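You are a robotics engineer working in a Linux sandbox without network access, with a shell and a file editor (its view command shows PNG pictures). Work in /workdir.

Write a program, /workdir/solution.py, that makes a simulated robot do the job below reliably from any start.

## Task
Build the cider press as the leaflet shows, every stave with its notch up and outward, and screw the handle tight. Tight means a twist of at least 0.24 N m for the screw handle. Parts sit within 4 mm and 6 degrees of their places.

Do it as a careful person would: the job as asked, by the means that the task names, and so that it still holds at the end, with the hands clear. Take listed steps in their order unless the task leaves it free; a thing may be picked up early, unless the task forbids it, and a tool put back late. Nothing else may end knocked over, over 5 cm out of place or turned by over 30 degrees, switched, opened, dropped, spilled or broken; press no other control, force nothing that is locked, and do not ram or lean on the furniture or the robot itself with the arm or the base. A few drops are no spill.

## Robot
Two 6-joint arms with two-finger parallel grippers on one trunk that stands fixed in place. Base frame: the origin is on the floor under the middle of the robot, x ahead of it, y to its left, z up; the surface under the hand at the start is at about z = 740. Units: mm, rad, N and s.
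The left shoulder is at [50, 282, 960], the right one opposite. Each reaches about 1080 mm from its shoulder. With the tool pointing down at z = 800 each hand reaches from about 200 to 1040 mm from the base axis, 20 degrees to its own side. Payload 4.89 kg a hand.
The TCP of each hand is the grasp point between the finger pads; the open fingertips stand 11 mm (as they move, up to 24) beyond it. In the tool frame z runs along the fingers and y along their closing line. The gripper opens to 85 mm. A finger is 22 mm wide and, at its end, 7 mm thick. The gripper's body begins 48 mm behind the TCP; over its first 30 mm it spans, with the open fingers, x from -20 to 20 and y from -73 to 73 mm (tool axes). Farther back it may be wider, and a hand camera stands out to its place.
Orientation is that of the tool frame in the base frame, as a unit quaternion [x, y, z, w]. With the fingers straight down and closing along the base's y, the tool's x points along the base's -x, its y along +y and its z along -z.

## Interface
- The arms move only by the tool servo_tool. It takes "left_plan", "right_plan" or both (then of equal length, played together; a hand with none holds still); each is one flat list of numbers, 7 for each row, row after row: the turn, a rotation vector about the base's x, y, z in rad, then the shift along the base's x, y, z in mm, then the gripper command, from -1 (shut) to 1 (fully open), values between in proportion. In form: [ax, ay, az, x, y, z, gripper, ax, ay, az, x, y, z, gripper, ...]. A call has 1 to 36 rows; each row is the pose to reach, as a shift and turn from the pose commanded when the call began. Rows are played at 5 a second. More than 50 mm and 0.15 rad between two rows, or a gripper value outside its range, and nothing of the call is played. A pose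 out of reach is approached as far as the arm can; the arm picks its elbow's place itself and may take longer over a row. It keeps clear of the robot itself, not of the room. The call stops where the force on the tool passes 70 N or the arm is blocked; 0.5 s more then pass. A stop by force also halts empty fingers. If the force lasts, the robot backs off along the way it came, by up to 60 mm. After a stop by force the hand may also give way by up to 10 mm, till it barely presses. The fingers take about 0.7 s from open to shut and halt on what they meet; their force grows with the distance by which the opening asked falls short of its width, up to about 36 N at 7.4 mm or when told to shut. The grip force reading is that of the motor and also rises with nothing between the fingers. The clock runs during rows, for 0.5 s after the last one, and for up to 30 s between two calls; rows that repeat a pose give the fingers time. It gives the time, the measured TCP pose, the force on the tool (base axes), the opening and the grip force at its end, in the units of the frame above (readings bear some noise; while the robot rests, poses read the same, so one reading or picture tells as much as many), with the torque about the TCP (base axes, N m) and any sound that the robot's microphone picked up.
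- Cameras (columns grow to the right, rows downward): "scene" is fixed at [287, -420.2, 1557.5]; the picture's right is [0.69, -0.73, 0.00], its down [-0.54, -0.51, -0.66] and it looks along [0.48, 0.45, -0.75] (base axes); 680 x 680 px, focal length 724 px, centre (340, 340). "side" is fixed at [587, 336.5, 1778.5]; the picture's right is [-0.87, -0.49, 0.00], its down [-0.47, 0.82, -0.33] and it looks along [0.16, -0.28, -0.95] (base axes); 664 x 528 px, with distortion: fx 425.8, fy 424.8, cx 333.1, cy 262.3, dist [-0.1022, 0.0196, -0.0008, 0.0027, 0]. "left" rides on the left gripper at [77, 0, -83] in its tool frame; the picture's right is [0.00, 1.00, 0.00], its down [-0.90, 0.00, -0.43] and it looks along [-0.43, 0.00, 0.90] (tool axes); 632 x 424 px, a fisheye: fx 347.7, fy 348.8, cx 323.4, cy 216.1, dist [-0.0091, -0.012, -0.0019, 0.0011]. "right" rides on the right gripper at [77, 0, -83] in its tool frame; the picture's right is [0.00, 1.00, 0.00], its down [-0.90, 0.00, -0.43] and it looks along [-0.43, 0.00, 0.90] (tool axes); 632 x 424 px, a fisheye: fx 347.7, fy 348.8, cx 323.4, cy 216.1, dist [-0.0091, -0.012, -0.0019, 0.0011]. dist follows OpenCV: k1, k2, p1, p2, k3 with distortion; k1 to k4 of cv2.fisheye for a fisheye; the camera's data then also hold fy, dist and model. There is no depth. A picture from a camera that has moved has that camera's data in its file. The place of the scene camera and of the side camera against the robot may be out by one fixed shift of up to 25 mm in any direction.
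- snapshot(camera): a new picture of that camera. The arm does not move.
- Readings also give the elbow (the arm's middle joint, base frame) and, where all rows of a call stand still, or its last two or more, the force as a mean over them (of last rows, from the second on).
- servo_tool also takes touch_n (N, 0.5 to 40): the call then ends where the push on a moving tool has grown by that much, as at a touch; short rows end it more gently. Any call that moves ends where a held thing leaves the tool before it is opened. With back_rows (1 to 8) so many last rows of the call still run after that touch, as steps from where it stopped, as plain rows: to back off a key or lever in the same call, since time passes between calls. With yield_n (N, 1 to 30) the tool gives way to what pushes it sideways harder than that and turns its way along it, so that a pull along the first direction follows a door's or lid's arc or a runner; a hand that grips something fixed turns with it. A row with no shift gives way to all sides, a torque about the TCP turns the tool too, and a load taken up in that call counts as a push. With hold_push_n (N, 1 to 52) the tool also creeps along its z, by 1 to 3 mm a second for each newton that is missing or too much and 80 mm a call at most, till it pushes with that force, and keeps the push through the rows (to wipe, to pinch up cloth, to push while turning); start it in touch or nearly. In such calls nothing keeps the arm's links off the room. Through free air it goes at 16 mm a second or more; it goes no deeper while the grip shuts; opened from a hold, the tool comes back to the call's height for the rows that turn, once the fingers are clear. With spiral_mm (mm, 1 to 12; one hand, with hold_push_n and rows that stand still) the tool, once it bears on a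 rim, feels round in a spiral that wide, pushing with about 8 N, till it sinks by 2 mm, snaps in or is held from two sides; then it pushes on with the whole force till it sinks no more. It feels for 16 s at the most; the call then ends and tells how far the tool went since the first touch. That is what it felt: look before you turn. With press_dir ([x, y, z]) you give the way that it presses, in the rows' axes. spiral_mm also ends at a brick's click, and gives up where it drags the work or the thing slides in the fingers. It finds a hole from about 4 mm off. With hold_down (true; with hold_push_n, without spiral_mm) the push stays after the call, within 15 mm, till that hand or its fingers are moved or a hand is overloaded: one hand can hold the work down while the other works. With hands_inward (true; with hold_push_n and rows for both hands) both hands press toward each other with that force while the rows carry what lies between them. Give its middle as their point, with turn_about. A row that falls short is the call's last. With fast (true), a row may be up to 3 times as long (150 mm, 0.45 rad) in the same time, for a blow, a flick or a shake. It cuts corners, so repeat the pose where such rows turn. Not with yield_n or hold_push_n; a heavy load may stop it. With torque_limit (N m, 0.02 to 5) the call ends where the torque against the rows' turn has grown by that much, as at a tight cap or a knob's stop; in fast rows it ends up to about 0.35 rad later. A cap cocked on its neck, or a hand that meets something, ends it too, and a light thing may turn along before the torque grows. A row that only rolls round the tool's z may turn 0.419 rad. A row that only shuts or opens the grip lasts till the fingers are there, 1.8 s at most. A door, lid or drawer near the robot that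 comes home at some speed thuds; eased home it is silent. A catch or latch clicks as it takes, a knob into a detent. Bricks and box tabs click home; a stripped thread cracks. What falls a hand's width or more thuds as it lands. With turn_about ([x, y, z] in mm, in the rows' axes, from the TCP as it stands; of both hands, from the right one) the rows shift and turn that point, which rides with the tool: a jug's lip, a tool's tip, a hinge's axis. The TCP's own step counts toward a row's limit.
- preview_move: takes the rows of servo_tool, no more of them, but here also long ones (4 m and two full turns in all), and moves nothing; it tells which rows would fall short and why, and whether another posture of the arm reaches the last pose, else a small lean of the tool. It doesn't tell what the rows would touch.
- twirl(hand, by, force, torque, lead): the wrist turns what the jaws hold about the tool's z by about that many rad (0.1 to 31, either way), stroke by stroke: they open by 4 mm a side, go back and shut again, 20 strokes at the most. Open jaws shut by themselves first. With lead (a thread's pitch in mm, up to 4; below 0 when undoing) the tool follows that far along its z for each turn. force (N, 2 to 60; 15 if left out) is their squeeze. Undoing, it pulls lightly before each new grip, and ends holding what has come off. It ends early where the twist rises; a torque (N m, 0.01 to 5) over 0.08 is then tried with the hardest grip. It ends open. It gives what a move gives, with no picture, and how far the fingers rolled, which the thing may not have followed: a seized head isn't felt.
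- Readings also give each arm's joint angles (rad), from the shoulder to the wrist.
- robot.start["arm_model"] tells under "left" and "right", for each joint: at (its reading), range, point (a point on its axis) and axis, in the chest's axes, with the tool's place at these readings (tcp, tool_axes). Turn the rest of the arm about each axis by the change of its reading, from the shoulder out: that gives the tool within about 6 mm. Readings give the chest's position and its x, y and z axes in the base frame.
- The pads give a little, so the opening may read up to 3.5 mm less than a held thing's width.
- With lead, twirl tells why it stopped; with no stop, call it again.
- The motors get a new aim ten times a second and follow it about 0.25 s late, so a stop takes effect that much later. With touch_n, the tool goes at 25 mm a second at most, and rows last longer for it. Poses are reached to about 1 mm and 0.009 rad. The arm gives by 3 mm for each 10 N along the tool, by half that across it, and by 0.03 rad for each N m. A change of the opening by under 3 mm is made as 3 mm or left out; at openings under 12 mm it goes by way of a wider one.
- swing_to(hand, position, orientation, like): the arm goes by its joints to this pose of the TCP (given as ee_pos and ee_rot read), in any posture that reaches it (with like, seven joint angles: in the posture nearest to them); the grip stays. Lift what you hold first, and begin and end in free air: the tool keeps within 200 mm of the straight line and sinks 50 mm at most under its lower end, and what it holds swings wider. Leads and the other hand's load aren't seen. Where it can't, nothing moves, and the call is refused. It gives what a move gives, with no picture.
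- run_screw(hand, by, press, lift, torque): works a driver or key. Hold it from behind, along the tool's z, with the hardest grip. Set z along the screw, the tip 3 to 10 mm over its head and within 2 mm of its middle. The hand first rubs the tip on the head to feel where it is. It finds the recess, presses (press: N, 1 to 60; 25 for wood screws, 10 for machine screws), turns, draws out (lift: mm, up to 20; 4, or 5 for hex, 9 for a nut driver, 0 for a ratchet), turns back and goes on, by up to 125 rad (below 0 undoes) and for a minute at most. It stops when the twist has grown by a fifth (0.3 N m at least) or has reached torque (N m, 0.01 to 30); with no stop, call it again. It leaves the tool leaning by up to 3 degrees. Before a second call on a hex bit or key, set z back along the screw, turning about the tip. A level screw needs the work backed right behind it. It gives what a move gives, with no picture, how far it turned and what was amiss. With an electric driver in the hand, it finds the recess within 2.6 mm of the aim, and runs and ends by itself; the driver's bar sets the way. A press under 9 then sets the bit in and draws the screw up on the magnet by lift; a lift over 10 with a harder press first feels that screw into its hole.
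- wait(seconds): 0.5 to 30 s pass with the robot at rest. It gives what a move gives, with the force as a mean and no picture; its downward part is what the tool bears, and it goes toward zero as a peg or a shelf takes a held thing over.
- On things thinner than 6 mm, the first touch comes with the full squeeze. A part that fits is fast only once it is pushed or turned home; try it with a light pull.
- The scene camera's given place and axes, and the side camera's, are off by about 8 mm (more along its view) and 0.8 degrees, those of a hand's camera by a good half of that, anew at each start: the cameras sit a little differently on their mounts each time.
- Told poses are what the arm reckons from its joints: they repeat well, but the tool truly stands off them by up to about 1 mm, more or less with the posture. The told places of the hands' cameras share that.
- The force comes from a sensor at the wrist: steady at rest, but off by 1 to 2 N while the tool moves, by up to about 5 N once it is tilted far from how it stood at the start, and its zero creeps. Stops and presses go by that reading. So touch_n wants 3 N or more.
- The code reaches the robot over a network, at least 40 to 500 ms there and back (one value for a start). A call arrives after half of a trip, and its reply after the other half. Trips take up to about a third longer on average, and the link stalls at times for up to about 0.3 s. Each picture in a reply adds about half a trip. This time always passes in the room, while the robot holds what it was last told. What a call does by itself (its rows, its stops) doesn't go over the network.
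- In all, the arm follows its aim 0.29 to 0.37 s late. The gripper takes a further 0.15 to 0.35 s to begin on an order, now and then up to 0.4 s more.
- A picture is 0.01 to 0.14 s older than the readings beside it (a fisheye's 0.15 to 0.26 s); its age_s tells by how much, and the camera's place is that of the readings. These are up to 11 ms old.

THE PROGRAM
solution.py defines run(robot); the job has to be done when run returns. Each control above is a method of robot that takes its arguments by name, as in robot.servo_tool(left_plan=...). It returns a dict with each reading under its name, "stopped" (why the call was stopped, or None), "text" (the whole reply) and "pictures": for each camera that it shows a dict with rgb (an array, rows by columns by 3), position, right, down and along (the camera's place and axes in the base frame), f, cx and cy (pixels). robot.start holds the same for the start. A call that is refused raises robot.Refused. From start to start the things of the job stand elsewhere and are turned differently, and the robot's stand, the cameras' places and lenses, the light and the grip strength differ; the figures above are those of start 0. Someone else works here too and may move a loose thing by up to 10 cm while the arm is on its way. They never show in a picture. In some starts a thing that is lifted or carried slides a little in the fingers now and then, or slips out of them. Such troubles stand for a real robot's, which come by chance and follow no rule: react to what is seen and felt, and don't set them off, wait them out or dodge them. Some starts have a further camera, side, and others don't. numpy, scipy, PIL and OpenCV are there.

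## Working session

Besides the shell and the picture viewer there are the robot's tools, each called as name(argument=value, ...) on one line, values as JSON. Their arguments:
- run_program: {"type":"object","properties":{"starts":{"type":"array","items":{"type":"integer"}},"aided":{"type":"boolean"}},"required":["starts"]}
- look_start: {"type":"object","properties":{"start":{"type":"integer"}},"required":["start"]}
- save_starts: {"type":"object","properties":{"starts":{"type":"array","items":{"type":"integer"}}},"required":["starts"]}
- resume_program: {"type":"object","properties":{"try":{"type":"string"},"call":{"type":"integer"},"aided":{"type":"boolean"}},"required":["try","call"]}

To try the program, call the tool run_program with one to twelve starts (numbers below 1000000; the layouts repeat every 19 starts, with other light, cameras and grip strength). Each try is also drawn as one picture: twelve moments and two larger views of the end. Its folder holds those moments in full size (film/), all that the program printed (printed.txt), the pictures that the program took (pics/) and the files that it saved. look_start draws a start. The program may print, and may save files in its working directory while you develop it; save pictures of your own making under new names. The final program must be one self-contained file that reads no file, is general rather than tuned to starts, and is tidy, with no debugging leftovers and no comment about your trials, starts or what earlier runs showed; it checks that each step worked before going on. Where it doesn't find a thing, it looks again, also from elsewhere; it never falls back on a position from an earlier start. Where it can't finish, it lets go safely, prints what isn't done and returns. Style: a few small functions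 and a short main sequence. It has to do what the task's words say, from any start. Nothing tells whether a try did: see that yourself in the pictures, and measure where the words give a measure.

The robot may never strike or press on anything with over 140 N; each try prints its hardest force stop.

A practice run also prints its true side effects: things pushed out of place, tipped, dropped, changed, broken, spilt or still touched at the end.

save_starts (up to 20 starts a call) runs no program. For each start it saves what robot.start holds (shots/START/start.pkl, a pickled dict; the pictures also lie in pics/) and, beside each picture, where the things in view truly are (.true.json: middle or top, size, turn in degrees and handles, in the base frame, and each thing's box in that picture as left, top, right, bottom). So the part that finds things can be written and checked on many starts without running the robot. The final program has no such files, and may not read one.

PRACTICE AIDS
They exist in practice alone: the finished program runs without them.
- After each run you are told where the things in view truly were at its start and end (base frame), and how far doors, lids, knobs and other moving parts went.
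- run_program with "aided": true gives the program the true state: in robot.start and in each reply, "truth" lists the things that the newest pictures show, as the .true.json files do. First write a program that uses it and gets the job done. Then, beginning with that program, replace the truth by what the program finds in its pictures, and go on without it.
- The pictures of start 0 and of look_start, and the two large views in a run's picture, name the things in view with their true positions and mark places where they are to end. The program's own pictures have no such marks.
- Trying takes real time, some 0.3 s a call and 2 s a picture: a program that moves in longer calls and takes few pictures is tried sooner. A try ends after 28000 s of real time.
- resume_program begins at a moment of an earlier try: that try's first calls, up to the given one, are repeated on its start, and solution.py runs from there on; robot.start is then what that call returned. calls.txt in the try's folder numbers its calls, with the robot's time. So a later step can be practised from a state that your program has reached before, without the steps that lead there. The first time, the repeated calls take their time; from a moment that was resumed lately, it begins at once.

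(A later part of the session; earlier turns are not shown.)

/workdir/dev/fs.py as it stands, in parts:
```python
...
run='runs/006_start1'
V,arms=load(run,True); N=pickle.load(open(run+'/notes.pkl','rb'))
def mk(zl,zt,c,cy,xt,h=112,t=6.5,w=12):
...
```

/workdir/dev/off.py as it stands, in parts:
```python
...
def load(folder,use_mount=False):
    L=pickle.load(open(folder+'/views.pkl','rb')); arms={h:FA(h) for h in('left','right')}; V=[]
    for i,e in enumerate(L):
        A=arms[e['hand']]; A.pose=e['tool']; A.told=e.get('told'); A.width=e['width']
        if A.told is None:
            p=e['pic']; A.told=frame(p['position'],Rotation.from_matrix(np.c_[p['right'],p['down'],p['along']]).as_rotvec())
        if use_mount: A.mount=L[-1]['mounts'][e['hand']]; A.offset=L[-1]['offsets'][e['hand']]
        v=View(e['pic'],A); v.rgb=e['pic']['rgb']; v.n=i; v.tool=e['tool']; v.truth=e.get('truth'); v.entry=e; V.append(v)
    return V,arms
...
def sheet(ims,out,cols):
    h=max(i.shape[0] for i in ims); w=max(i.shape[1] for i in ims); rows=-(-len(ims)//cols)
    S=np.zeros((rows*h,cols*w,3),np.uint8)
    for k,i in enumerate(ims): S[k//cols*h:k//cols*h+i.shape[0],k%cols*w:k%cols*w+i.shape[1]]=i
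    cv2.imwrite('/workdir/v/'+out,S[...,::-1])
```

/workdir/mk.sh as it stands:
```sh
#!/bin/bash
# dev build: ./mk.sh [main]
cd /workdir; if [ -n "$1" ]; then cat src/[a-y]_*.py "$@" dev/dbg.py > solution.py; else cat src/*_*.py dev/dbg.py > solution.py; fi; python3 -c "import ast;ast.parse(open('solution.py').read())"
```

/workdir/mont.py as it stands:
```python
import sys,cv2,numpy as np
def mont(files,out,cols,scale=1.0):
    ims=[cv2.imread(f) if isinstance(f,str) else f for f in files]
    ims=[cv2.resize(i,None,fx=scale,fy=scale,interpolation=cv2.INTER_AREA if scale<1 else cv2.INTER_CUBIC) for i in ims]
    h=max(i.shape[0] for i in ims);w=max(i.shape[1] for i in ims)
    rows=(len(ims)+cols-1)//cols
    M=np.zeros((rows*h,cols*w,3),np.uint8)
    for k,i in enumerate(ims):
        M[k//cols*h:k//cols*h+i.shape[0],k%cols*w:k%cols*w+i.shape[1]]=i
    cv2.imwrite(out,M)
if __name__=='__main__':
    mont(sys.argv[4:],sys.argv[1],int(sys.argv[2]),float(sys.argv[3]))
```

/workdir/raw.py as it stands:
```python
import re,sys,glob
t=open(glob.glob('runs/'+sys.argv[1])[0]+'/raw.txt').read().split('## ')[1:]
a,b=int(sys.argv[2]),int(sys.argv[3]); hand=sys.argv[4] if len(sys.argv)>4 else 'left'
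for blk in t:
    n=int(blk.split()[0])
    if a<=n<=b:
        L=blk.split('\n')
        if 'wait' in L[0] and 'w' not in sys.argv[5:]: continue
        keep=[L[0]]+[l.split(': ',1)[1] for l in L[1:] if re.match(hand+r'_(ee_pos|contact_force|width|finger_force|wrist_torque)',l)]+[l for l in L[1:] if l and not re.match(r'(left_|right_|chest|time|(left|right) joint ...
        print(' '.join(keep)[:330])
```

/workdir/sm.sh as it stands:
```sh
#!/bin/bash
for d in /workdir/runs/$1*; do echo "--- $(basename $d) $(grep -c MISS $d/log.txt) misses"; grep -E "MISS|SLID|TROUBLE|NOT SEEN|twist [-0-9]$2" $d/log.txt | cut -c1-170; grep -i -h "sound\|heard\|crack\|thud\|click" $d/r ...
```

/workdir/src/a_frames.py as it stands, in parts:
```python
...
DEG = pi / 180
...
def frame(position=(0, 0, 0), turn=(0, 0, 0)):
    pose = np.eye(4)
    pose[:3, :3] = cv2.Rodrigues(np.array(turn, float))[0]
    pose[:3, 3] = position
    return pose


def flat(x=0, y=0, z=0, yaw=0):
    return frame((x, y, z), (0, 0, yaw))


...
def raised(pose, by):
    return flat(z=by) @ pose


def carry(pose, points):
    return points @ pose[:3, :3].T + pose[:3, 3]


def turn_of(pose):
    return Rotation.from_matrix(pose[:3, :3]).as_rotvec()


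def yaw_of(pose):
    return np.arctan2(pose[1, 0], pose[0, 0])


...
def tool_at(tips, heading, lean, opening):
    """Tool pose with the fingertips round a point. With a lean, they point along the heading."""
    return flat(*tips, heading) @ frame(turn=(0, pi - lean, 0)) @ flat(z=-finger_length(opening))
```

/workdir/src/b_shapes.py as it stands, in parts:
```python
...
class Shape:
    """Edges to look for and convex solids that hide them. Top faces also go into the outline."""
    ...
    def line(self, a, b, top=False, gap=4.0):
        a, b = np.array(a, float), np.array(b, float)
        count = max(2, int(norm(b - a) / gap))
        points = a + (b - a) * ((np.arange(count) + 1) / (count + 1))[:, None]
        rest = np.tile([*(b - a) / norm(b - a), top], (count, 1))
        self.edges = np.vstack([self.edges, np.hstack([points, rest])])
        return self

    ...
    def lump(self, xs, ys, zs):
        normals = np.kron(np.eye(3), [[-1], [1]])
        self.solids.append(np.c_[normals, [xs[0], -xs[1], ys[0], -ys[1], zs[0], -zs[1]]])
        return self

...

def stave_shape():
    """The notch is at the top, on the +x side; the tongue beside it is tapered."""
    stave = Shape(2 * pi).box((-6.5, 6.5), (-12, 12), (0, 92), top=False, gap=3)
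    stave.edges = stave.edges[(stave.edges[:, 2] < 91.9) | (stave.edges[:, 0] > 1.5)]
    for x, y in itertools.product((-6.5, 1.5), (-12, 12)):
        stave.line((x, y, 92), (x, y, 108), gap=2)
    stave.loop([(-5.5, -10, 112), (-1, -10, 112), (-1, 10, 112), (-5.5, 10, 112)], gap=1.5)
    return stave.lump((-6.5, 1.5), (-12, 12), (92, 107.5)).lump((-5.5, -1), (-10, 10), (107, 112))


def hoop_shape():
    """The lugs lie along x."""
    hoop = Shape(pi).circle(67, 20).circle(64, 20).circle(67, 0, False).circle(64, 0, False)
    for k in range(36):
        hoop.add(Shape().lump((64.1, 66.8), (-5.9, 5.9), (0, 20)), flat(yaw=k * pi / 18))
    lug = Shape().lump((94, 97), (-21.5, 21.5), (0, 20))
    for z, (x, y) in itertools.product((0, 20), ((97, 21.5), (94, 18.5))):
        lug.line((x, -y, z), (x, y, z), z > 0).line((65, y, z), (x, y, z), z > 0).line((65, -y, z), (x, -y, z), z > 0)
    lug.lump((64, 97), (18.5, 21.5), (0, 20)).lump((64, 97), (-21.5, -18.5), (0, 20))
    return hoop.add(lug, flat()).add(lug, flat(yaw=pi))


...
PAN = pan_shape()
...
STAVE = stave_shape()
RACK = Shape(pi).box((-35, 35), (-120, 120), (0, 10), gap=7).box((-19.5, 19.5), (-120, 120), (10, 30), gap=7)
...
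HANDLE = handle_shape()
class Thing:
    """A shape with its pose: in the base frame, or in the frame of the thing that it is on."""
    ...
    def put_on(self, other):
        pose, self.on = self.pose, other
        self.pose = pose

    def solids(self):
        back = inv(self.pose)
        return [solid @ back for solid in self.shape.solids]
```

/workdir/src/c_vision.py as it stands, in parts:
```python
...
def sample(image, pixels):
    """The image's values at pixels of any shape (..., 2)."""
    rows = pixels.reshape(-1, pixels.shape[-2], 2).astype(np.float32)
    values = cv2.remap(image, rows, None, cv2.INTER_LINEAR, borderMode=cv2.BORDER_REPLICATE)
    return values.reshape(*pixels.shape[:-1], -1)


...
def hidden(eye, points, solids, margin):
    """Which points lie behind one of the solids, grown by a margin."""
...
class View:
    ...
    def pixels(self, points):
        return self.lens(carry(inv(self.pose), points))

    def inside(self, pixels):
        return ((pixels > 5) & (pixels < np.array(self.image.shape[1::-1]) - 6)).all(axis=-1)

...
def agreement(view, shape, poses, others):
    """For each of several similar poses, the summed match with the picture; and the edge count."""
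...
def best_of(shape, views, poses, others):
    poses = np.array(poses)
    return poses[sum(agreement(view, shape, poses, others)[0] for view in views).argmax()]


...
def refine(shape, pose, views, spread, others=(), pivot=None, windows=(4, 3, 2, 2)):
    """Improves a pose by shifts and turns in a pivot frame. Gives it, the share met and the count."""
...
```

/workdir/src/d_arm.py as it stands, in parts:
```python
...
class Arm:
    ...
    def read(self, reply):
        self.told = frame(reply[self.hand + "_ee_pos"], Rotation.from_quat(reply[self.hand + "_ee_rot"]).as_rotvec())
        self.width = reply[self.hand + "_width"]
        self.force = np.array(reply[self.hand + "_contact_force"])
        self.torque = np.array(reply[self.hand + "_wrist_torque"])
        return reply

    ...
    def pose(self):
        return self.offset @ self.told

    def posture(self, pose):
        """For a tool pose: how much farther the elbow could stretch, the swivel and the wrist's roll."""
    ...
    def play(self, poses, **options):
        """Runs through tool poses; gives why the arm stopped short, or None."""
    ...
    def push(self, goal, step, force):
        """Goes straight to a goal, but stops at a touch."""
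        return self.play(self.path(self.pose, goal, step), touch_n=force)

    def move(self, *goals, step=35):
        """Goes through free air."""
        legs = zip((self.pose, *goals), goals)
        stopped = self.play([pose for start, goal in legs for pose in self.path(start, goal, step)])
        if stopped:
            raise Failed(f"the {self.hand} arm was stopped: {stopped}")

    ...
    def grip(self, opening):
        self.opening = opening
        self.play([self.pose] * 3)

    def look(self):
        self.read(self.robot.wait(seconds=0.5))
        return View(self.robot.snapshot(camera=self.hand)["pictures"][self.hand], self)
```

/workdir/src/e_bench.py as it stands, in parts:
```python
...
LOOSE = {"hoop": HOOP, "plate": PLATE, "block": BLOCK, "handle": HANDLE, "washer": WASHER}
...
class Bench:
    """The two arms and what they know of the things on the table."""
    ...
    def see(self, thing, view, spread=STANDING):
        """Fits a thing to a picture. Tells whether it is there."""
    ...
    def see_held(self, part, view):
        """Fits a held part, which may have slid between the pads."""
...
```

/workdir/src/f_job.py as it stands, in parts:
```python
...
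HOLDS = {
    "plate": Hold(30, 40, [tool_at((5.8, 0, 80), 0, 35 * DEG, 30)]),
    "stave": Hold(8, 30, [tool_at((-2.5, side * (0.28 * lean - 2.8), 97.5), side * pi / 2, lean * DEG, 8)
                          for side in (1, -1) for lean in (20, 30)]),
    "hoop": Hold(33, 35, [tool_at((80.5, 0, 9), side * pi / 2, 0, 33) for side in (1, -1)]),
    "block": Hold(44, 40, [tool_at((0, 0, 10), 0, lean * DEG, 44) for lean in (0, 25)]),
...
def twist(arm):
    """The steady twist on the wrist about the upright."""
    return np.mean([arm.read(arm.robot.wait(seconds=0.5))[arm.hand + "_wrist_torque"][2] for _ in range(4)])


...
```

```bash
cd /workdir && python3 raw.py 014_start26 474 490 right | cut -c1-200 | head -8; python3 raw.py 014_start26 476 482 left | cut -c1-200|head -3; python3 raw.py 014_start23 185 186 right | cut -c1-150; python3 raw.py 014_start25 446 447 left | cut -c1-150
cat > dev/mkres.py <<'E'
"""mkres.py run viewno main.py : builds a solution that restores the bench as of a view"""
import sys,pickle,glob,numpy as np,subprocess
run=glob.glob('/workdir/runs/'+sys.argv[1])[0]; n=int(sys.argv[2])
L=pickle.load(open(run+'/views.pkl','rb')); N=[x for x in pickle.load(open(run+'/notes.pkl','rb')) if x[0]<=n][-1]
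things=[(N[1],N[2].tolist())]+[(a,b.tolist()) for a,b in N[3]]
st=dict(mounts={h:m.tolist() for h,m in L[-1]['mounts'].items()},offsets={h:m.tolist() for h,m in L[-1]['offsets'].items()},things=things)
open('/tmp/res.py','w').write('_ST=%r\n'%st+'''
def restore(robot):
    start=robot.start
    start.setdefault("arm_model",{"left":{"point":[[60,420,0]]},"right":{"point":[[60,-420,0]]}})
    start.update(robot.wait(seconds=0.5)); pics={}
    for h in ("left","right"): pics.update(robot.snapshot(camera=h)["pictures"])
    start["pictures"]=pics
    bench=Bench(robot)
    for a in bench.arms: a.mount=np.array(_ST["mounts"][a.hand]); a.offset=np.array(_ST["offsets"][a.hand]); a.opening=a.width
    SH=dict(LOOSE,pan=PAN,rack=RACK,stave=STAVE)
    for nm,p in _ST["things"]:
        t=bench.pan if nm=="pan" else Thing(nm,SH[nm]); t.local=np.array(p); bench.things.append(t)
    for t in bench.things:
        if t.name in("pan","rack"): continue
        if norm((t.pose-bench.pan.pose)[:2,3])<70 and t.pose[2,3]<935 and t.pose[2,3]>755: t.put_on(bench.pan)
        elif t.name=="stave":
            for r in bench.things:
                if r.name=="rack" and abs((inv(r.pose)@t.pose)[0,3])<5 and abs((inv(r.pose)@t.pose)[1,3])<110 and t.pose[2,3]<755: t.put_on(r)
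    return bench
''')
subprocess.run(['/workdir/mk.sh','/tmp/res.py',sys.argv[3]])
print('view',n,'call',L[n]['call'])
E
cat > dev/e8.py <<'E'
def run(robot):
    bench = restore(robot); arm = bench.arms[1]; pan = bench.pan
    h = [t for t in bench.things if t.name == 'handle'][0]; h.on = None
    arm.opening = 48
    arm.move(raised(arm.pose, 40))
    view = arm.look()
    h.local = best_of(HANDLE, [view], [pan.pose @ flat(z=182, yaw=a) for a in np.arange(0, pi, .02)], [])
    bench.see(h, view, (1, 1, 1, .01, .01, .03))
    grips = [h.pose @ flat(yaw=a) @ tool_at((0, 0, 8), -20 * DEG, 0, 32) for a in (0, pi)]
    g = min(grips, key=lambda p: abs(arm.posture(p)[2]))
    arm.move(raised(g, 45)); print(arm.push(g, 3, 5))
    rest = twist(arm); arm.grip(0); print(rest, arm.width, arm.pose[2, 3])
    tot = 0
    for k in range(60):
        d = .05 if k < 7 else .02
        arm.play([arm.pose @ flat(yaw=d / 2), arm.pose @ flat(yaw=d)]); tot += d
        t = twist(arm) - rest
        s = ''
        if k % 4 == 0 or t > .3:
            v = arm.look(); bench.see(h, v, (1, 1, 1, .01, .01, .1)); s = '%.1f' % (yaw_of(h.pose) / DEG)
        print('%.2f %.2f w%.1f %s' % (tot, t, arm.width, s), end=' | ')
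        if t > .75: break
E
grep -n "held handle" runs/014_start26/log.txt | tail -1; sed -i 's|cat src/\[a-y\]_\*.py "$@"|cat src/[a-y]_*.py "$@"|' mk.sh
```

```text
474 twirl {'hand': 'right', 'by': 20, 'force': 20, 'torque': 0.35, 'lead': 1.75} [539.6, 89.0, 973.9] [0.4, 0.2, -0.3] [-0.02, 0.05, 0.01] 48.4 0.0 fingers rolled: 18.151 strokes: 7
475 twirl {'hand': 'right', 'by': 20, 'force': 20, 'torque': 0.35, 'lead': 1.75} [540.2, 89.6, 970.9] [0.2, 0.2, 0.7] [-0.03, 0.02, -0.01] 48.9 0.0 fingers rolled: 15.708 strokes: 6
476 twirl {'hand': 'right', 'by': 20, 'force': 20, 'torque': 0.35, 'lead': 1.75} [540.0, 89.5, 969.5] [0.7, 0.5, -0.6] [-0.07, 0.08, 0.0] 47.6 0.0 fingers rolled: 4.887 strokes: 4 stopped: the twist a
481 servo_tool {} [540.0, 89.5, 969.6] [0.1, 1.1, -1.1] [-0.22, -0.07, -0.04] 31.2 25.9
482 servo_tool {} [540.2, 89.5, 969.6] [0.4, 0.9, 0.2] [-0.11, -0.05, 0.29] 30.8 25.7
476 twirl {'hand': 'right', 'by': 20, 'force': 20, 'torque': 0.35, 'lead': 1.75} [449.6, 469.6, 1079.6] [0.2, -0.6, -0.7] [0.07, 0.05, 0.0] 47.6 0.0 fingers rolled: 4.887 strokes: 4 stopped: the twist
481 servo_tool {} [449.6, 469.6, 1079.6] [0.3, -0.4, -0.7] [0.05, 0.05, 0.01] 47.6 0.0
482 servo_tool {} [449.6, 469.6, 1079.6] [0.4, -0.5, -0.8] [0.06, 0.07, 0.01] 47.6 0.0
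185 servo_tool {} [595.3, -191.9, 870.1] [-0.2, 0.6, 1.1] [-0.13, -0.09, 0.0] 8.0 25.8
186 servo_tool {} [595.1, -192.0, 905.5] [0.3, 0.6, 0.7] [-0.11, 0.0, 0.02] 0.0 21.0 stopped in row 5 (right hand): the held thing left the tool; the 
446 servo_tool {} [470.0, 60.1, 799.5] [-0.2, 0.1, -1.7] [-0.03, -0.04, -0.01] 40.0 44.1
447 servo_tool {} [470.0, 60.2, 921.1] [0.3, 0.4, -0.4] [-0.09, 0.02, -0.03] 1.4 1.6 stopped in row 6 (left hand): the held thing left the tool; the c
316:469:   held handle 97 [-0.2 -0.3 -0.6|0.2 0.5 -0.2] 0.84 107  alt 0.84
```

```bash
cd /workdir && python3 dev/mkres.py 014_start26 97 dev/e8.py
```

```text
view 97 call 469
```

resume_program(try="014_start26", call=476)

```text
start 26: the program ran to its end; ended at 1190 s after 170 calls; force stops 0; side effects: press handle is still touched; picture: runs/015_start26/film.png
truly, at the start (base frame, mm): cider press pan middle [552.0, 94.0, 840.0], turned 112.0 degrees; basket stave middle [626.0, 528.0, 806.0], turned -173.0 degrees; basket stave middle [631.0, 490.0, 806.0], turned -173.0 degrees; basket stave middle [635.0, 452.0, 806.0], turned -173.0 degrees; basket stave middle [640.0, 415.0, 806.0], turned -173.0 degrees; basket stave middle [644.0, 377.0, 806.0], turned -173.0 degrees; basket stave middle [648.0, 339.0, 806.0], turned -173.0 degrees; basket stave middle [681.0, -131.0, 806.0], turned 169.0 degrees; basket stave middle [674.0, -168.0, 806.0], turned 169.0 degrees; basket stave middle [666.0, -206.0, 806.0], turned 169.0 degrees; basket stave middle [659.0, -243.0, 806.0], turned 169.0 degrees; basket stave middle [652.0, -280.0, 806.0], turned 169.0 degrees; basket stave middle [645.0, -318.0, 806.0], turned 169.0 degrees; basket hoop middle [465.0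, 373.0, 750.0], turned -96.0 degrees; pressing plate middle [515.0, -154.0, 792.0], turned 68.0 degrees; pressing block middle [427.0, -323.0, 754.0], turned 96.0 degrees
truly, at the end (base frame, mm): cider press pan middle [552.0, 94.0, 840.0], turned 112.0 degrees; basket stave middle [577.0, 137.0, 820.0], turned 53.0 degrees; basket stave middle [596.0, 113.0, 820.0], turned 23.0 degrees; basket stave middle [492.0, 126.0, 820.0], turned 142.0 degrees; basket stave middle [600.0, 81.0, 820.0], turned -8.0 degrees; basket stave middle [564.0, 33.0, 820.0], turned -68.0 degrees; basket stave middle [588.0, 52.0, 820.0], turned -38.0 degrees; basket stave middle [548.0, 149.0, 820.0], turned 83.0 degrees; basket stave middle [480.0, 97.0, 820.0], turned 173.0 degrees; basket stave middle [532.0, 29.0, 820.0], turned -97.0 degrees; basket stave middle [484.0, 66.0, 820.0], turned -157.0 degrees; basket stave middle [517.0, 145.0, 820.0], turned 112.0 degrees; basket stave middle [503.0, 42.0, 820.0], turned -127.0 degrees; basket hoop middle [541.0, 89.0, 866.0], turned -66.0 degrees; pressing plate middle [540.0, 90.0, 832.0], turned 83.0 degrees; pressing block middle [540.0, 88.0, 898.0], turned -68.0 degrees
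None
0.01 31.6 953.5850345725636
0.05 0.19 w31.6 -86.0 | 0.10 0.19 w31.6  | 0.15 0.14 w32.1  | 0.20 0.09 w32.1  | 0.25 -0.01 w32.1 -86.9 | 0.30 -0.00 w31.6  | 0.35 -0.03 w31.6  | 0.37 -0.02 w31.6  | 0.39 -0.08 w31.2 -87.0 | 0.41 0.06 w31.2  | 0.43 0.18 w31.2  | 0.45 0.23 w31.6  | 0.47 0.27 w31.6 -85.5 | 0.49 0.32 w31.6 -85.2 | 0.51 0.38 w31.6 -85.9 | 0.53 0.43 w31.6 -85.5 | 0.55 0.42 w31.6 -86.5 | 0.57 0.50 w31.6 -87.3 | 0.59 0.50 w31.6 -87.0 | 0.61 0.59 w31.6 -86.7 | 0.63 0.63 w31.6 -86.9 | 0.65 0.71 w31.6 -86.3 | 0.67 0.74 w31.6 -87.2 | 0.69 0.70 w31.6 -88.1 | 0.71 0.77 w31.6 -88.4 |
```

```bash
cd /workdir && grep -i -c "sound\|heard\|crack" runs/015_start26/raw.txt; grep -h "held stave" runs/014_start2[356]/log.txt | cut -c1-100; python3 dev/show.py 014_start25 6 2.0 275,100,375,340 60 65 67 70 > /dev/null; cp v/a.png v/b.png;  python3 dev/show.py 014_start25 6 2.0 275,100,375,340 plain 60 65 67 ; python3 -c "
import cv2,numpy as np
a=cv2.imread('v/a.png')[:,:600];b=cv2.imread('v/b.png')[:,:600];cv2.imwrite('v/a.png',np.hstack([a,b]))"
```

```text
0
83:   held stave 20 [1.6 -0.1 2.0|-0.0 -0.5 0.2] 0.93 136  alt 0.93
108:   held stave 25 [0.3 -0.0 0.9|-0.0 -0.1 0.2] 0.95 132  alt 0.95
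136:   held stave 30 [-0.6 -0.2 0.0|-0.4 0.6 0.6] 0.88 128  alt 0.87
164:   held stave 35 [-0.0 0.0 -0.8|0.0 -0.3 0.1] 0.83 131  alt 0.85
84:   held stave 20 [0.2 0.3 -0.6|0.3 -0.1 -0.1] 0.84 116  alt 0.84
110:   held stave 25 [1.2 0.2 1.5|0.1 -0.4 0.2] 0.80 117  alt 0.79
133:   held stave 30 [0.3 -0.0 -0.7|-0.0 0.1 0.5] 0.80 99  alt 0.83
158:   held stave 35 [0.1 -0.1 -0.5|0.4 -0.1 0.5] 0.86 101  alt 0.85
182:   held stave 40 [-0.1 -0.2 -0.1|0.0 0.0 0.5] 0.88 101  alt 0.83
206:   held stave 45 [0.5 -0.2 1.0|0.1 -0.2 0.5] 0.82 104  alt 0.88
234:   held stave 50 [-0.7 -0.6 0.8|-0.0 1.1 0.5] 0.82 96  alt 0.89
259:   held stave 55 [-0.9 -0.3 0.5|0.1 0.8 0.2] 0.92 96  alt 0.92
285:   held stave 60 [-0.1 -0.3 0.2|-0.0 0.3 0.5] 0.80 100  alt 0.83
310:   held stave 65 [4.2 -0.5 4.9|-0.2 -6.2 0.5] 0.75 106 SLID 0.59 alt 0.75
323:   held stave 67 [-2.5 0.1 2.4|1.0 7.0 0.6] 0.88 139 SLID 0.78 alt 0.88
350:   held stave 72 [1.0 -0.3 1.6|-0.0 -0.3 0.3] 0.88 105  alt 0.84
374:   held stave 77 [-0.2 -0.1 1.5|-0.0 0.5 0.1] 0.88 98  alt 0.88
81:   held stave 20 [-0.1 -0.3 -0.5|-0.2 0.1 0.1] 0.87 98  alt 0.84
106:   held stave 25 [0.1 0.3 0.2|0.0 -0.1 -0.1] 0.89 116  alt 0.89
132:   held stave 30 [-0.3 -0.5 -0.5|0.2 -0.3 0.4] 0.93 97  alt 0.87
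156:   held stave 35 [-0.7 -0.6 -0.2|0.0 0.1 0.5] 0.92 95  alt 0.97
179:   held stave 40 [-0.4 -0.6 -0.1|-0.3 0.2 0.5] 0.89 96  alt 0.93
205:   held stave 45 [-0.0 -0.5 -0.7|-0.2 -0.1 0.6] 0.91 98  alt 0.86
231:   held stave 50 [-0.1 -0.0 -0.7|0.2 0.0 0.6] 0.88 136  alt 0.89
259:   held stave 55 [0.5 0.2 -0.6|0.4 0.5 0.4] 0.89 144  alt 0.89
287:   held stave 60 [-0.1 0.1 -0.4|0.4 0.3 0.5] 0.85 144  alt 0.85
311:   held stave 65 [0.0 0.1 -0.6|0.4 -0.4 0.4] 0.85 143  alt 0.89
335:   held stave 70 [0.1 0.2 -0.9|-0.2 -0.3 0.0] 0.92 115  alt 0.93
359:   held stave 75 [0.4 -0.4 -0.6|-0.1 0.3 0.3] 0.88 99  alt 0.88
```

View /workdir/v/a.png

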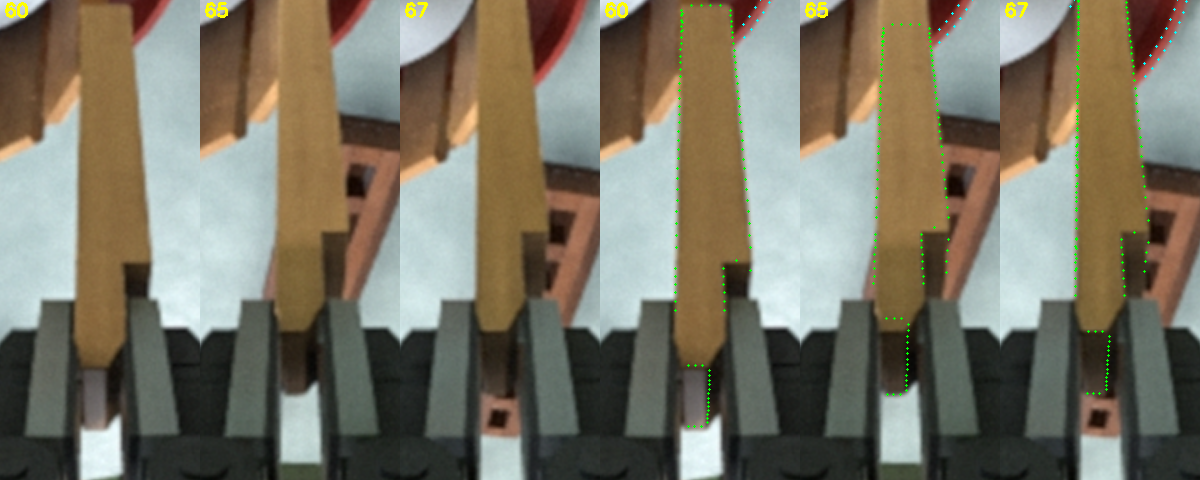

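```bash
cd /workdir && python3 - <<'E'
s=open('src/b_shapes.py').read()
old=s[s.index("def stave_shape"):s.index("def hoop_shape")]
new='''def stave_shape():
    """The notch is at the top, on the +x side; the tongue beside it is tapered. Short edges weigh more."""
    stave = Shape(2 * pi)
    for y in (-12, 12):
        for x, low, high in ((-6.5, 0, 108), (6.5, 0, 92), (1.5, 92, 108)):
            stave.line((x, y, low), (x, y, high))
        stave.line((-6.5, y, 0), (6.5, y, 0), gap=1.1).line((1.5, y, 92), (6.5, y, 92), gap=0.7)
        stave.line((-5.5, y / 1.2, 112), (-1, y / 1.2, 112), True, 0.7)
    for x, z, half in ((-6.5, 0, 12), (6.5, 0, 12), (1.5, 92, 12), (6.5, 92, 12), (-5.5, 112, 10), (-1, 112, 10)):
        stave.line((x, -half, z), (x, half, z), z > 100, 2.5)
    stave.lump((-6.5, 6.5), (-12, 12), (0, 92)).lump((-6.5, 1.5), (-12, 12), (91, 107.5))
    return stave.lump((-5.5, -1), (-10, 10), (107, 112))


'''
open('src/b_shapes.py','w').write(s.replace(old,new))
E
cat > dev/trk.py <<'E'
exec(open('/workdir/dev/off.py').read())
import re
def log(*a): pass
def note(*a): pass
SH=dict(LOOSE,pan=PAN,rack=RACK,stave=STAVE)
rng=np.random.default_rng(0)
name=sys.argv[1]; bad=0; tot=0; T=0
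for run in sorted(sum([glob.glob('runs/'+a) for a in sys.argv[2:]],[])):
    V,arms=load(run,True); N=pickle.load(open(run+'/notes.pkl','rb')); txt=open(run+'/log.txt').read()
    for n in map(int,re.findall(r'held %s (\d+)'%name,txt)):
        m,nm,pose,rest=[x for x in N if x[0]==n and x[1]==name][0]; v=V[n]
        if name=='stave' and pose[2,3]<870: continue
        arm=Thing('arm',None,v.tool)
        b=Bench.__new__(Bench); b.things=[Thing(a,SH[a],p) for a,p in rest]
        loc=inv(v.tool)@pose
        if name=='stave': loc=min((inv(g) for g in HOLDS[name].grips),key=lambda l:abs(l-loc)[:3,:3].sum())
        pv=flat(z=15); res=[]
        for k in range(4):
            d=np.eye(4) if k==0 else frame((rng.uniform(-4,2),0,rng.uniform(-9,0) if k<3 else rng.uniform(-2,3)),(0,rng.normal()*(1,1,2,6)[k]*DEG,0))
            part=Thing(name,SH[name],pv@d@inv(pv)@loc,arm); t=time.time()
            try: b.see_held(part,v)
            except Failed: pass
            T+=time.time()-t; res.append(part.pose[:3,3])
            if k==0: first=inv(pv)@part.local@inv(loc)@pv; sh=refine(part.shape,part.pose,[v],[1e-4]*6,b.solids(),windows=(2,))[1]
        e=(np.array(res)-res[0])[1:]; tot+=3; nb=(norm(e[:,:2],axis=1)>1).sum(); bad+=nb
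        if nb or norm(first[:3,3])>2.5: print(run[5:],n,first[:3,3],(turn_of(first)/DEG)[1].round(1),'%.2f'%sh,norm(e[:,:2],axis=1),e[:,2])
print(bad,tot,T/tot*.75)
E
python3 dev/trk.py stave '014*' '012*'
```

```text
012_start21 24 [-0.22 -0.29 -0.84] 0.2 0.87 [0.03 1.03 0.38] [ 0.08  1.83 -0.94]
012_start21 31 [-0.35 -0.21 -0.36] -0.0 0.79 [0.13 1.12 4.2 ] [ 0.23 -2.21 -0.97]
012_start21 38 [-0.71 -0.2  -0.8 ] 0.3 0.91 [0.02 0.08 2.31] [ 0.02  0.22 -0.05]
012_start21 59 [-0.26 -0.53 -0.46] 0.3 0.79 [0.34 1.79 1.06] [ 0.69  2.7  -2.27]
012_start21 66 [ 0.53 -0.78 -1.  ] 0.1 0.80 [1.75 2.07 1.34] [ 0.31  3.87 -3.41]
012_start21 73 [-0.32 -0.7  -0.66] 0.3 0.80 [2.01 0.09 0.62] [-4.37 -0.27 -1.56]
012_start22 24 [0.95 0.11 0.82] -0.3 0.84 [0.23 0.15 1.37] [ 0.55  0.46 -3.  ]
012_start22 31 [ 0.25 -0.27  0.78] -0.4 0.87 [1.44 1.25 3.53] [ 0.01  2.5  -0.5 ]
012_start22 38 [-0.85 -0.1   0.33] 0.1 0.88 [3.55 2.23 0.7 ] [-2.25  1.47 -1.77]
012_start22 45 [-0.51  0.21 -0.51] 0.1 0.84 [0.01 1.64 0.2 ] [-0.03  2.82 -0.79]
012_start22 52 [-0.14 -0.03 -0.83] -0.0 0.84 [1.17 0.96 0.67] [-2.49 -2.03 -1.46]
012_start22 94 [-0.12 -0.2  -0.04] 0.2 0.81 [4.41 2.39 0.14] [7.95 6.96 0.43]
012_start22 101 [-0.13 -0.01 -0.75] 0.8 0.84 [0.42 3.57 0.14] [-0.84  6.05 -0.26]
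014_start23 25 [ 0.59 -0.02  0.23] -0.1 0.93 [0.53 0.29 3.55] [-1.18  0.62  0.57]
014_start23 30 [-0.54 -0.13  0.13] 0.6 0.85 [0.13 1.01 0.55] [ 0.28 -2.41 -0.89]
014_start25 40 [ 0.5  -0.09 -0.2 ] -0.1 0.91 [1.55 1.26 0.2 ] [-3.4  -2.77 -0.43]
014_start25 45 [ 0.81 -0.22  0.43] -0.3 0.82 [0.03 1.44 0.99] [-0.07  2.37 -1.97]
014_start25 50 [ 0.99 -0.51  1.64] -0.3 0.89 [0.52 0.01 2.16] [-1.15  0.04  0.03]
014_start25 55 [-0.93 -0.28  0.18] 0.9 0.85 [1.13 0.77 0.57] [ 1.91 -2.58  0.53]
014_start25 60 [-0.26 -0.18 -1.04] 0.6 0.90 [0.01 1.05 0.36] [ 0.04 -2.2  -0.81]
014_start25 65 [ 1.05 -0.04  0.56] 1.5 0.72 [2.69 3.23 2.38] [-5.12 -6.32 -4.43]
014_start25 67 [ 0.34 -0.21  9.74] 1.7 0.79 [0.82 3.32 0.02] [ 2.72  9.52 -0.06]
014_start25 77 [-0.64 -0.12  0.66] 0.5 0.81 [0.96 1.22 1.64] [-1.58 -2.13 -3.08]
014_start26 25 [-0.26  0.24  0.38] 0.1 0.89 [1.59 0.08 0.13] [ 2.21 -0.15 -0.25]
014_start26 45 [-0.08 -0.38 -0.83] -0.2 0.83 [0.23 3.01 0.12] [ 0.49  5.37 -0.25]
014_start26 60 [ 0.2   0.15 -0.52] 0.2 0.84 [0.48 1.37 0.82] [-1.07  1.91  1.64]
014_start26 75 [ 0.41 -0.37 -0.61] 0.3 0.92 [0.57 2.54 0.38] [-1.27  4.51 -0.79]
39 159 0.23043929518393752
```

```bash
cd /workdir && awk -F: '$1>=281 && $1<=336' runs/014_start25/log.txt | cut -c1-150 | grep -v "see \|=="; python3 - <<'E'
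import re,glob,numpy as np
out=[]
for r in sorted(glob.glob('runs/014*')):
    t=open(r+'/log.txt').read().split('== ')
    z=[]
    for b in t:
        if b.startswith('stave') and 'sits' in b:
            h=re.findall(r'held stave \d+ \[(\S+) (\S+) (\S+)\|',b)[-1]
            z.append((float(re.findall(r'lower \S+ (\S+)',b)[-1]),float(h[2])))
    print(r,z)
E
```

```text
281: lifted 7.90 (2.10 0.70 0.20)
285:   held stave 60 [-0.1 -0.3 0.2|-0.0 0.3 0.5] 0.80 100  alt 0.83
287: lower None 20.45 (-1.70 -2.10 -0.80) (0.24 -0.23 0.03)
289: over (0, 0) [0.5 -0.1 20.6|-0.0 -0.3 -0.0] (-1.70 -2.30 -0.80)
290: lower None 9.88 (-2.60 -3.90 -0.50) (-0.10 -0.05 0.03)
291: lower None -1.02 (-4.00 -3.90 4.40) (-0.17 -0.07 0.06)
292: lower None -1.14 (-4.10 -2.80 8.10) (-0.03 -0.08 0.06)
296: sits [0.2 -0.0 0.4|-0.3 -0.1 -0.2]
304: down [0.1 -0.5 0.4|-0.1 -0.1 -0.3] (1.60 0.70 0.30)
305: shut 7.90 (1.60 0.70 0.30)
306: lifted 7.90 (2.20 0.50 -0.40)
310:   held stave 65 [4.2 -0.5 4.9|-0.2 -6.2 0.5] 0.75 106 SLID 0.59 alt 0.75
312: lower None 19.99 (-0.40 -0.80 -0.20) (0.09 -0.07 0.01)
317: over (0, 0) [0.2 0.4 20.1|0.2 -0.2 0.3] (-0.90 -0.80 -1.00)
318: lower STOP7 15.91 (-0.30 -0.20 -0.10) (-0.11 -0.19 0.00)
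319: lower STOP4 15.91 (-0.70 -0.50 0.40) (-0.04 -0.19 0.01)
319: MISS
323:   held stave 67 [-2.5 0.1 2.4|1.0 7.0 0.6] 0.88 139 SLID 0.78 alt 0.88
325: lower None 20.27 (-1.90 -1.30 -0.90) (0.12 -0.27 0.10)
330: over (0, 0) [0.6 0.2 20.1|-0.0 0.1 0.5] (-1.50 -1.40 -1.00)
331: lower None 10.14 (-2.00 -1.30 -0.70) (0.07 -0.22 0.08)
332: lower None -0.05 (-2.70 -1.30 4.50) (0.12 -0.16 0.08)
333: lower None -0.15 (-3.20 -1.30 10.70) (0.16 -0.16 0.08)
runs/014_start23 [(-0.2, 2.0), (-0.33, 0.9), (-1.45, 0.0), (-0.08, -0.8)]
runs/014_start24 []
runs/014_start25 [(-0.81, -0.6), (-0.57, 1.5), (1.56, -0.7), (-1.05, -0.5), (-1.54, -0.1), (-0.62, 1.0), (2.37, 0.8), (-0.92, 0.5), (-1.14, 0.2), (-0.15, 2.4), (-0.34, 1.6), (1.74, 1.5)]
runs/014_start26 [(-0.11, -0.5), (-0.23, 0.2), (-0.05, -0.5), (0.1, -0.2), (-0.65, -0.1), (0.87, -0.7), (-0.65, -0.7), (-1.32, -0.6), (-1.33, -0.4), (-1.26, -0.6), (-0.79, -0.9), (-0.44, -0.6)]
```

```bash
cd /workdir && cat > dev/trk2.py <<'E'
exec(open('/workdir/dev/off.py').read())
SH=dict(LOOSE,pan=PAN,rack=RACK,stave=STAVE)
run='runs/014_start25'; V,arms=load(run,True); N=pickle.load(open(run+'/notes.pkl','rb'))
for n in (55,60,65,67):
    m,nm,pose,rest=[x for x in N if x[0]==n and x[1]=='stave'][0]; v=V[n]
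    others=[s for a,p in rest for s in Thing(a,SH[a],p).solids()]
    loc=inv(v.tool)@pose; loc=min((inv(g) for g in HOLDS['stave'].grips),key=lambda l:abs(l-loc)[:3,:3].sum())
    p0=v.tool@loc; pv=p0@flat(z=104)
    print(n)
    for s in np.arange(4,12.1,1.5) if n>60 else np.arange(-3,3.1,1.5):
        c=[pv@frame((0,y,-s),(a*DEG,0,0))@inv(pv)@p0 for y in np.arange(-5,5,.5) for a in np.arange(-3,3.1,.5)]
        p=best_of(STAVE,[v],c,others)
        p,sh,ct=refine(STAVE,p,[v],(.7,1,.01,.02,.01,.01),others,pivot=pv,windows=(3,2,2))
        d=inv(pv)@p@inv(p0)@pv
        print('  ',s,d[:3,3],turn_of(d)/DEG,'bottom',(inv(p0)@p)[:3,3],'%.2f'%sh,'%.1f'%agreement(v,STAVE,p[None],others)[0][0],ct)
E
python3 dev/trk2.py
```

```text
55
   -3.0 [-0.33  2.17  3.02] [-0.1  -0.06 -0.13] bottom [-0.21  2.    3.02] 0.75 59.4 100
   -1.5 [-0.29  0.34  1.5 ] [ 0.69 -0.02 -0.1 ] bottom [-0.24  1.59  1.51] 0.91 58.1 96
   0.0 [-0.25 -1.19 -0.  ] [ 1.02 -0.02 -0.15] bottom [-0.21  0.66  0.02] 0.85 59.1 94
   1.5 [-0.22 -2.86 -1.51] [ 1.75 -0.04 -0.11] bottom [-0.15  0.31 -1.46] 0.87 58.5 93
   3.0 [-0.16 -4.6  -3.03] [ 2.36 -0.05  0.02] bottom [-0.07 -0.32 -2.94] 0.84 57.6 91
60
   -3.0 [-0.23  2.56  3.01] [-0.22 -0.17 -0.04] bottom [0.07 2.15 3.02] 0.83 73.7 100
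   -1.5 [-0.19  0.74  1.51] [ 0.41 -0.13  0.  ] bottom [0.06 1.49 1.51] 0.91 72.8 96
   0.0 [-0.22 -0.92 -0.  ] [ 0.93 -0.18 -0.11] bottom [0.1  0.76 0.01] 0.79 73.2 95
   1.5 [-0.27 -2.35 -1.49] [ 1.34 -0.23 -0.31] bottom [ 0.15  0.09 -1.46] 0.81 70.9 93
   3.0 [-0.41 -4.2  -3.  ] [ 2.   -0.36 -0.32] bottom [ 0.25 -0.56 -2.93] 0.81 68.3 91
65
   4.0 [-0.32  2.8  -4.  ] [-0.49  0.35 -0.26] bottom [-0.96  1.91 -3.99] 0.74 70.3 101
   5.5 [-0.24  1.17 -5.5 ] [ 0.04  0.34 -0.3 ] bottom [-0.85  1.24 -5.5 ] 0.83 73.2 102
   7.0 [-0.15 -0.55 -7.  ] [ 0.62  0.3  -0.11] bottom [-0.7   0.58 -6.99] 0.76 74.1 103
   8.5 [-0.14 -2.19 -8.51] [1.18 0.18 0.02] bottom [-0.48 -0.05 -8.49] 0.71 73.7 103
   10.0 [ -0.28  -3.68 -10.01] [ 1.61 -0.11 -0.03] bottom [-0.08 -0.75 -9.97] 0.65 69.6 101
   11.5 [ -0.38  -5.1  -11.5 ] [ 2.01 -0.29 -0.12] bottom [  0.15  -1.44 -11.44] 0.69 66.5 101
67
   4.0 [-0.38  2.72 -3.98] [-0.19  0.38 -0.48] bottom [-1.08  2.37 -3.98] 0.79 73.5 102
   5.5 [-0.31  1.16 -5.49] [ 0.28  0.38 -0.46] bottom [-0.99  1.67 -5.49] 0.80 74.8 103
   7.0 [-0.24 -0.51 -7.  ] [ 0.84  0.36 -0.31] bottom [-0.9   1.02 -6.99] 0.83 74.8 103
   8.5 [-0.21 -2.15 -8.5 ] [ 1.41  0.31 -0.18] bottom [-0.78  0.41 -8.46] 0.76 74.8 103
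   10.0 [-0.18 -3.7  -9.99] [ 1.9   0.28 -0.04] bottom [-0.69 -0.24 -9.93] 0.75 72.6 102
   11.5 [ -0.17  -5.23 -11.53] [ 2.34  0.22 -0.  ] bottom [ -0.57  -0.98 -11.44] 0.67 70.5 102
```

```bash
cd /workdir && cat > dev/col.py <<'E'
exec(open('/workdir/dev/off.py').read())
def tint(c):
    l=np.log(c+8); return np.stack([l[...,0]-l[...,1],l[...,1]-l[...,2]],-1)
ims=[]
for run in sorted(glob.glob('runs/01[24]*')):
    V,arms=load(run,True); N=pickle.load(open(run+'/notes.pkl','rb'))[0]
    st=[p for a,p in N[3] if a=='stave']; rk=[p for a,p in N[3] if a=='rack']
    for hand in ('left','right'):
        vs=[v for v in V[:6] if v.arm.hand==hand]
        def col(P):
            out=[]
            for v in vs:
                px=v.pixels(P); ok=v.inside(px)&~hidden(v.pose[:3,3],P,v.fingers,3)
                if ok.any(): out.append(sample(v.image,px[ok]))
            return np.vstack(out)
        c=col(np.vstack([carry(p,np.array([(-2,y,z) for y in(-5,5) for z in range(35,105,8)])) for p in st]))
        r=col(np.vstack([carry(p,np.array([(x,y,10) for x in(-28,28) for y in range(-110,110,8)])) for p in rk]))
        t=tint(c); print(run[9:],hand,np.median(c,0).round(),np.percentile(t,[5,50,95],axis=0).T.ravel(),'rack',np.percentile(tint(r),[25,50,95],axis=0).T.ravel())
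        if hand=='right' and run[-2:] in('22','23','25'):
            v=vs[0]; d=(tint(v.image)-np.median(t,0))/(0.1,0.25); m=norm(d,axis=2)<1
            im=v.rgb.copy(); im[m]=(0,0,255); ims+= [cv2.resize(v.rgb,None,fx=.66,fy=.66),cv2.resize(im,None,fx=.66,fy=.66)]
sheet(ims[::2]+ims[1::2],'a.png',3)
E
python3 dev/col.py
```

```text
start21 left [165. 122.  81.] [0.25 0.29 0.36 0.31 0.39 0.48] rack [0.31 0.37 0.46 0.28 0.32 0.43]
start21 right [172. 121.  79.] [0.29 0.33 0.38 0.35 0.4  0.49] rack [0.36 0.41 0.49 0.27 0.31 0.43]
start22 left [152. 112.  76.] [0.2  0.29 0.35 0.27 0.39 0.46] rack [0.26 0.32 0.43 0.15 0.23 0.39]
start22 right [170. 116.  74.] [0.32 0.35 0.42 0.37 0.42 0.5 ] rack [0.35 0.41 0.5  0.24 0.32 0.43]
start23 left [144.  98.  61.] [0.3  0.35 0.39 0.37 0.43 0.49] rack [0.37 0.41 0.48 0.3  0.34 0.47]
start23 right [158. 114.  73.] [0.28 0.31 0.37 0.35 0.4  0.48] rack [0.29 0.33 0.42 0.18 0.28 0.42]
start24 left [160. 119.  84.] [0.17 0.25 0.32 0.21 0.31 0.37] rack [0.24 0.31 0.41 0.09 0.15 0.35]
start24 right [170. 121.  77.] [0.29 0.33 0.36 0.34 0.41 0.45] rack [0.39 0.43 0.49 0.29 0.31 0.44]
start25 left [156. 122.  86.] [0.2  0.24 0.29 0.25 0.33 0.41] rack [0.22 0.27 0.37 0.12 0.2  0.36]
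start25 right [166. 125.  87.] [0.21 0.26 0.32 0.27 0.34 0.41] rack [0.29 0.34 0.4  0.2  0.25 0.36]
start26 left [118.  86.  55.] [0.23 0.28 0.34 0.29 0.4  0.5 ] rack [0.26 0.32 0.41 0.17 0.26 0.44]
start26 right [144. 104.  70.] [0.26 0.3  0.35 0.28 0.38 0.44] rack [0.3  0.35 0.44 0.19 0.28 0.4 ]
```

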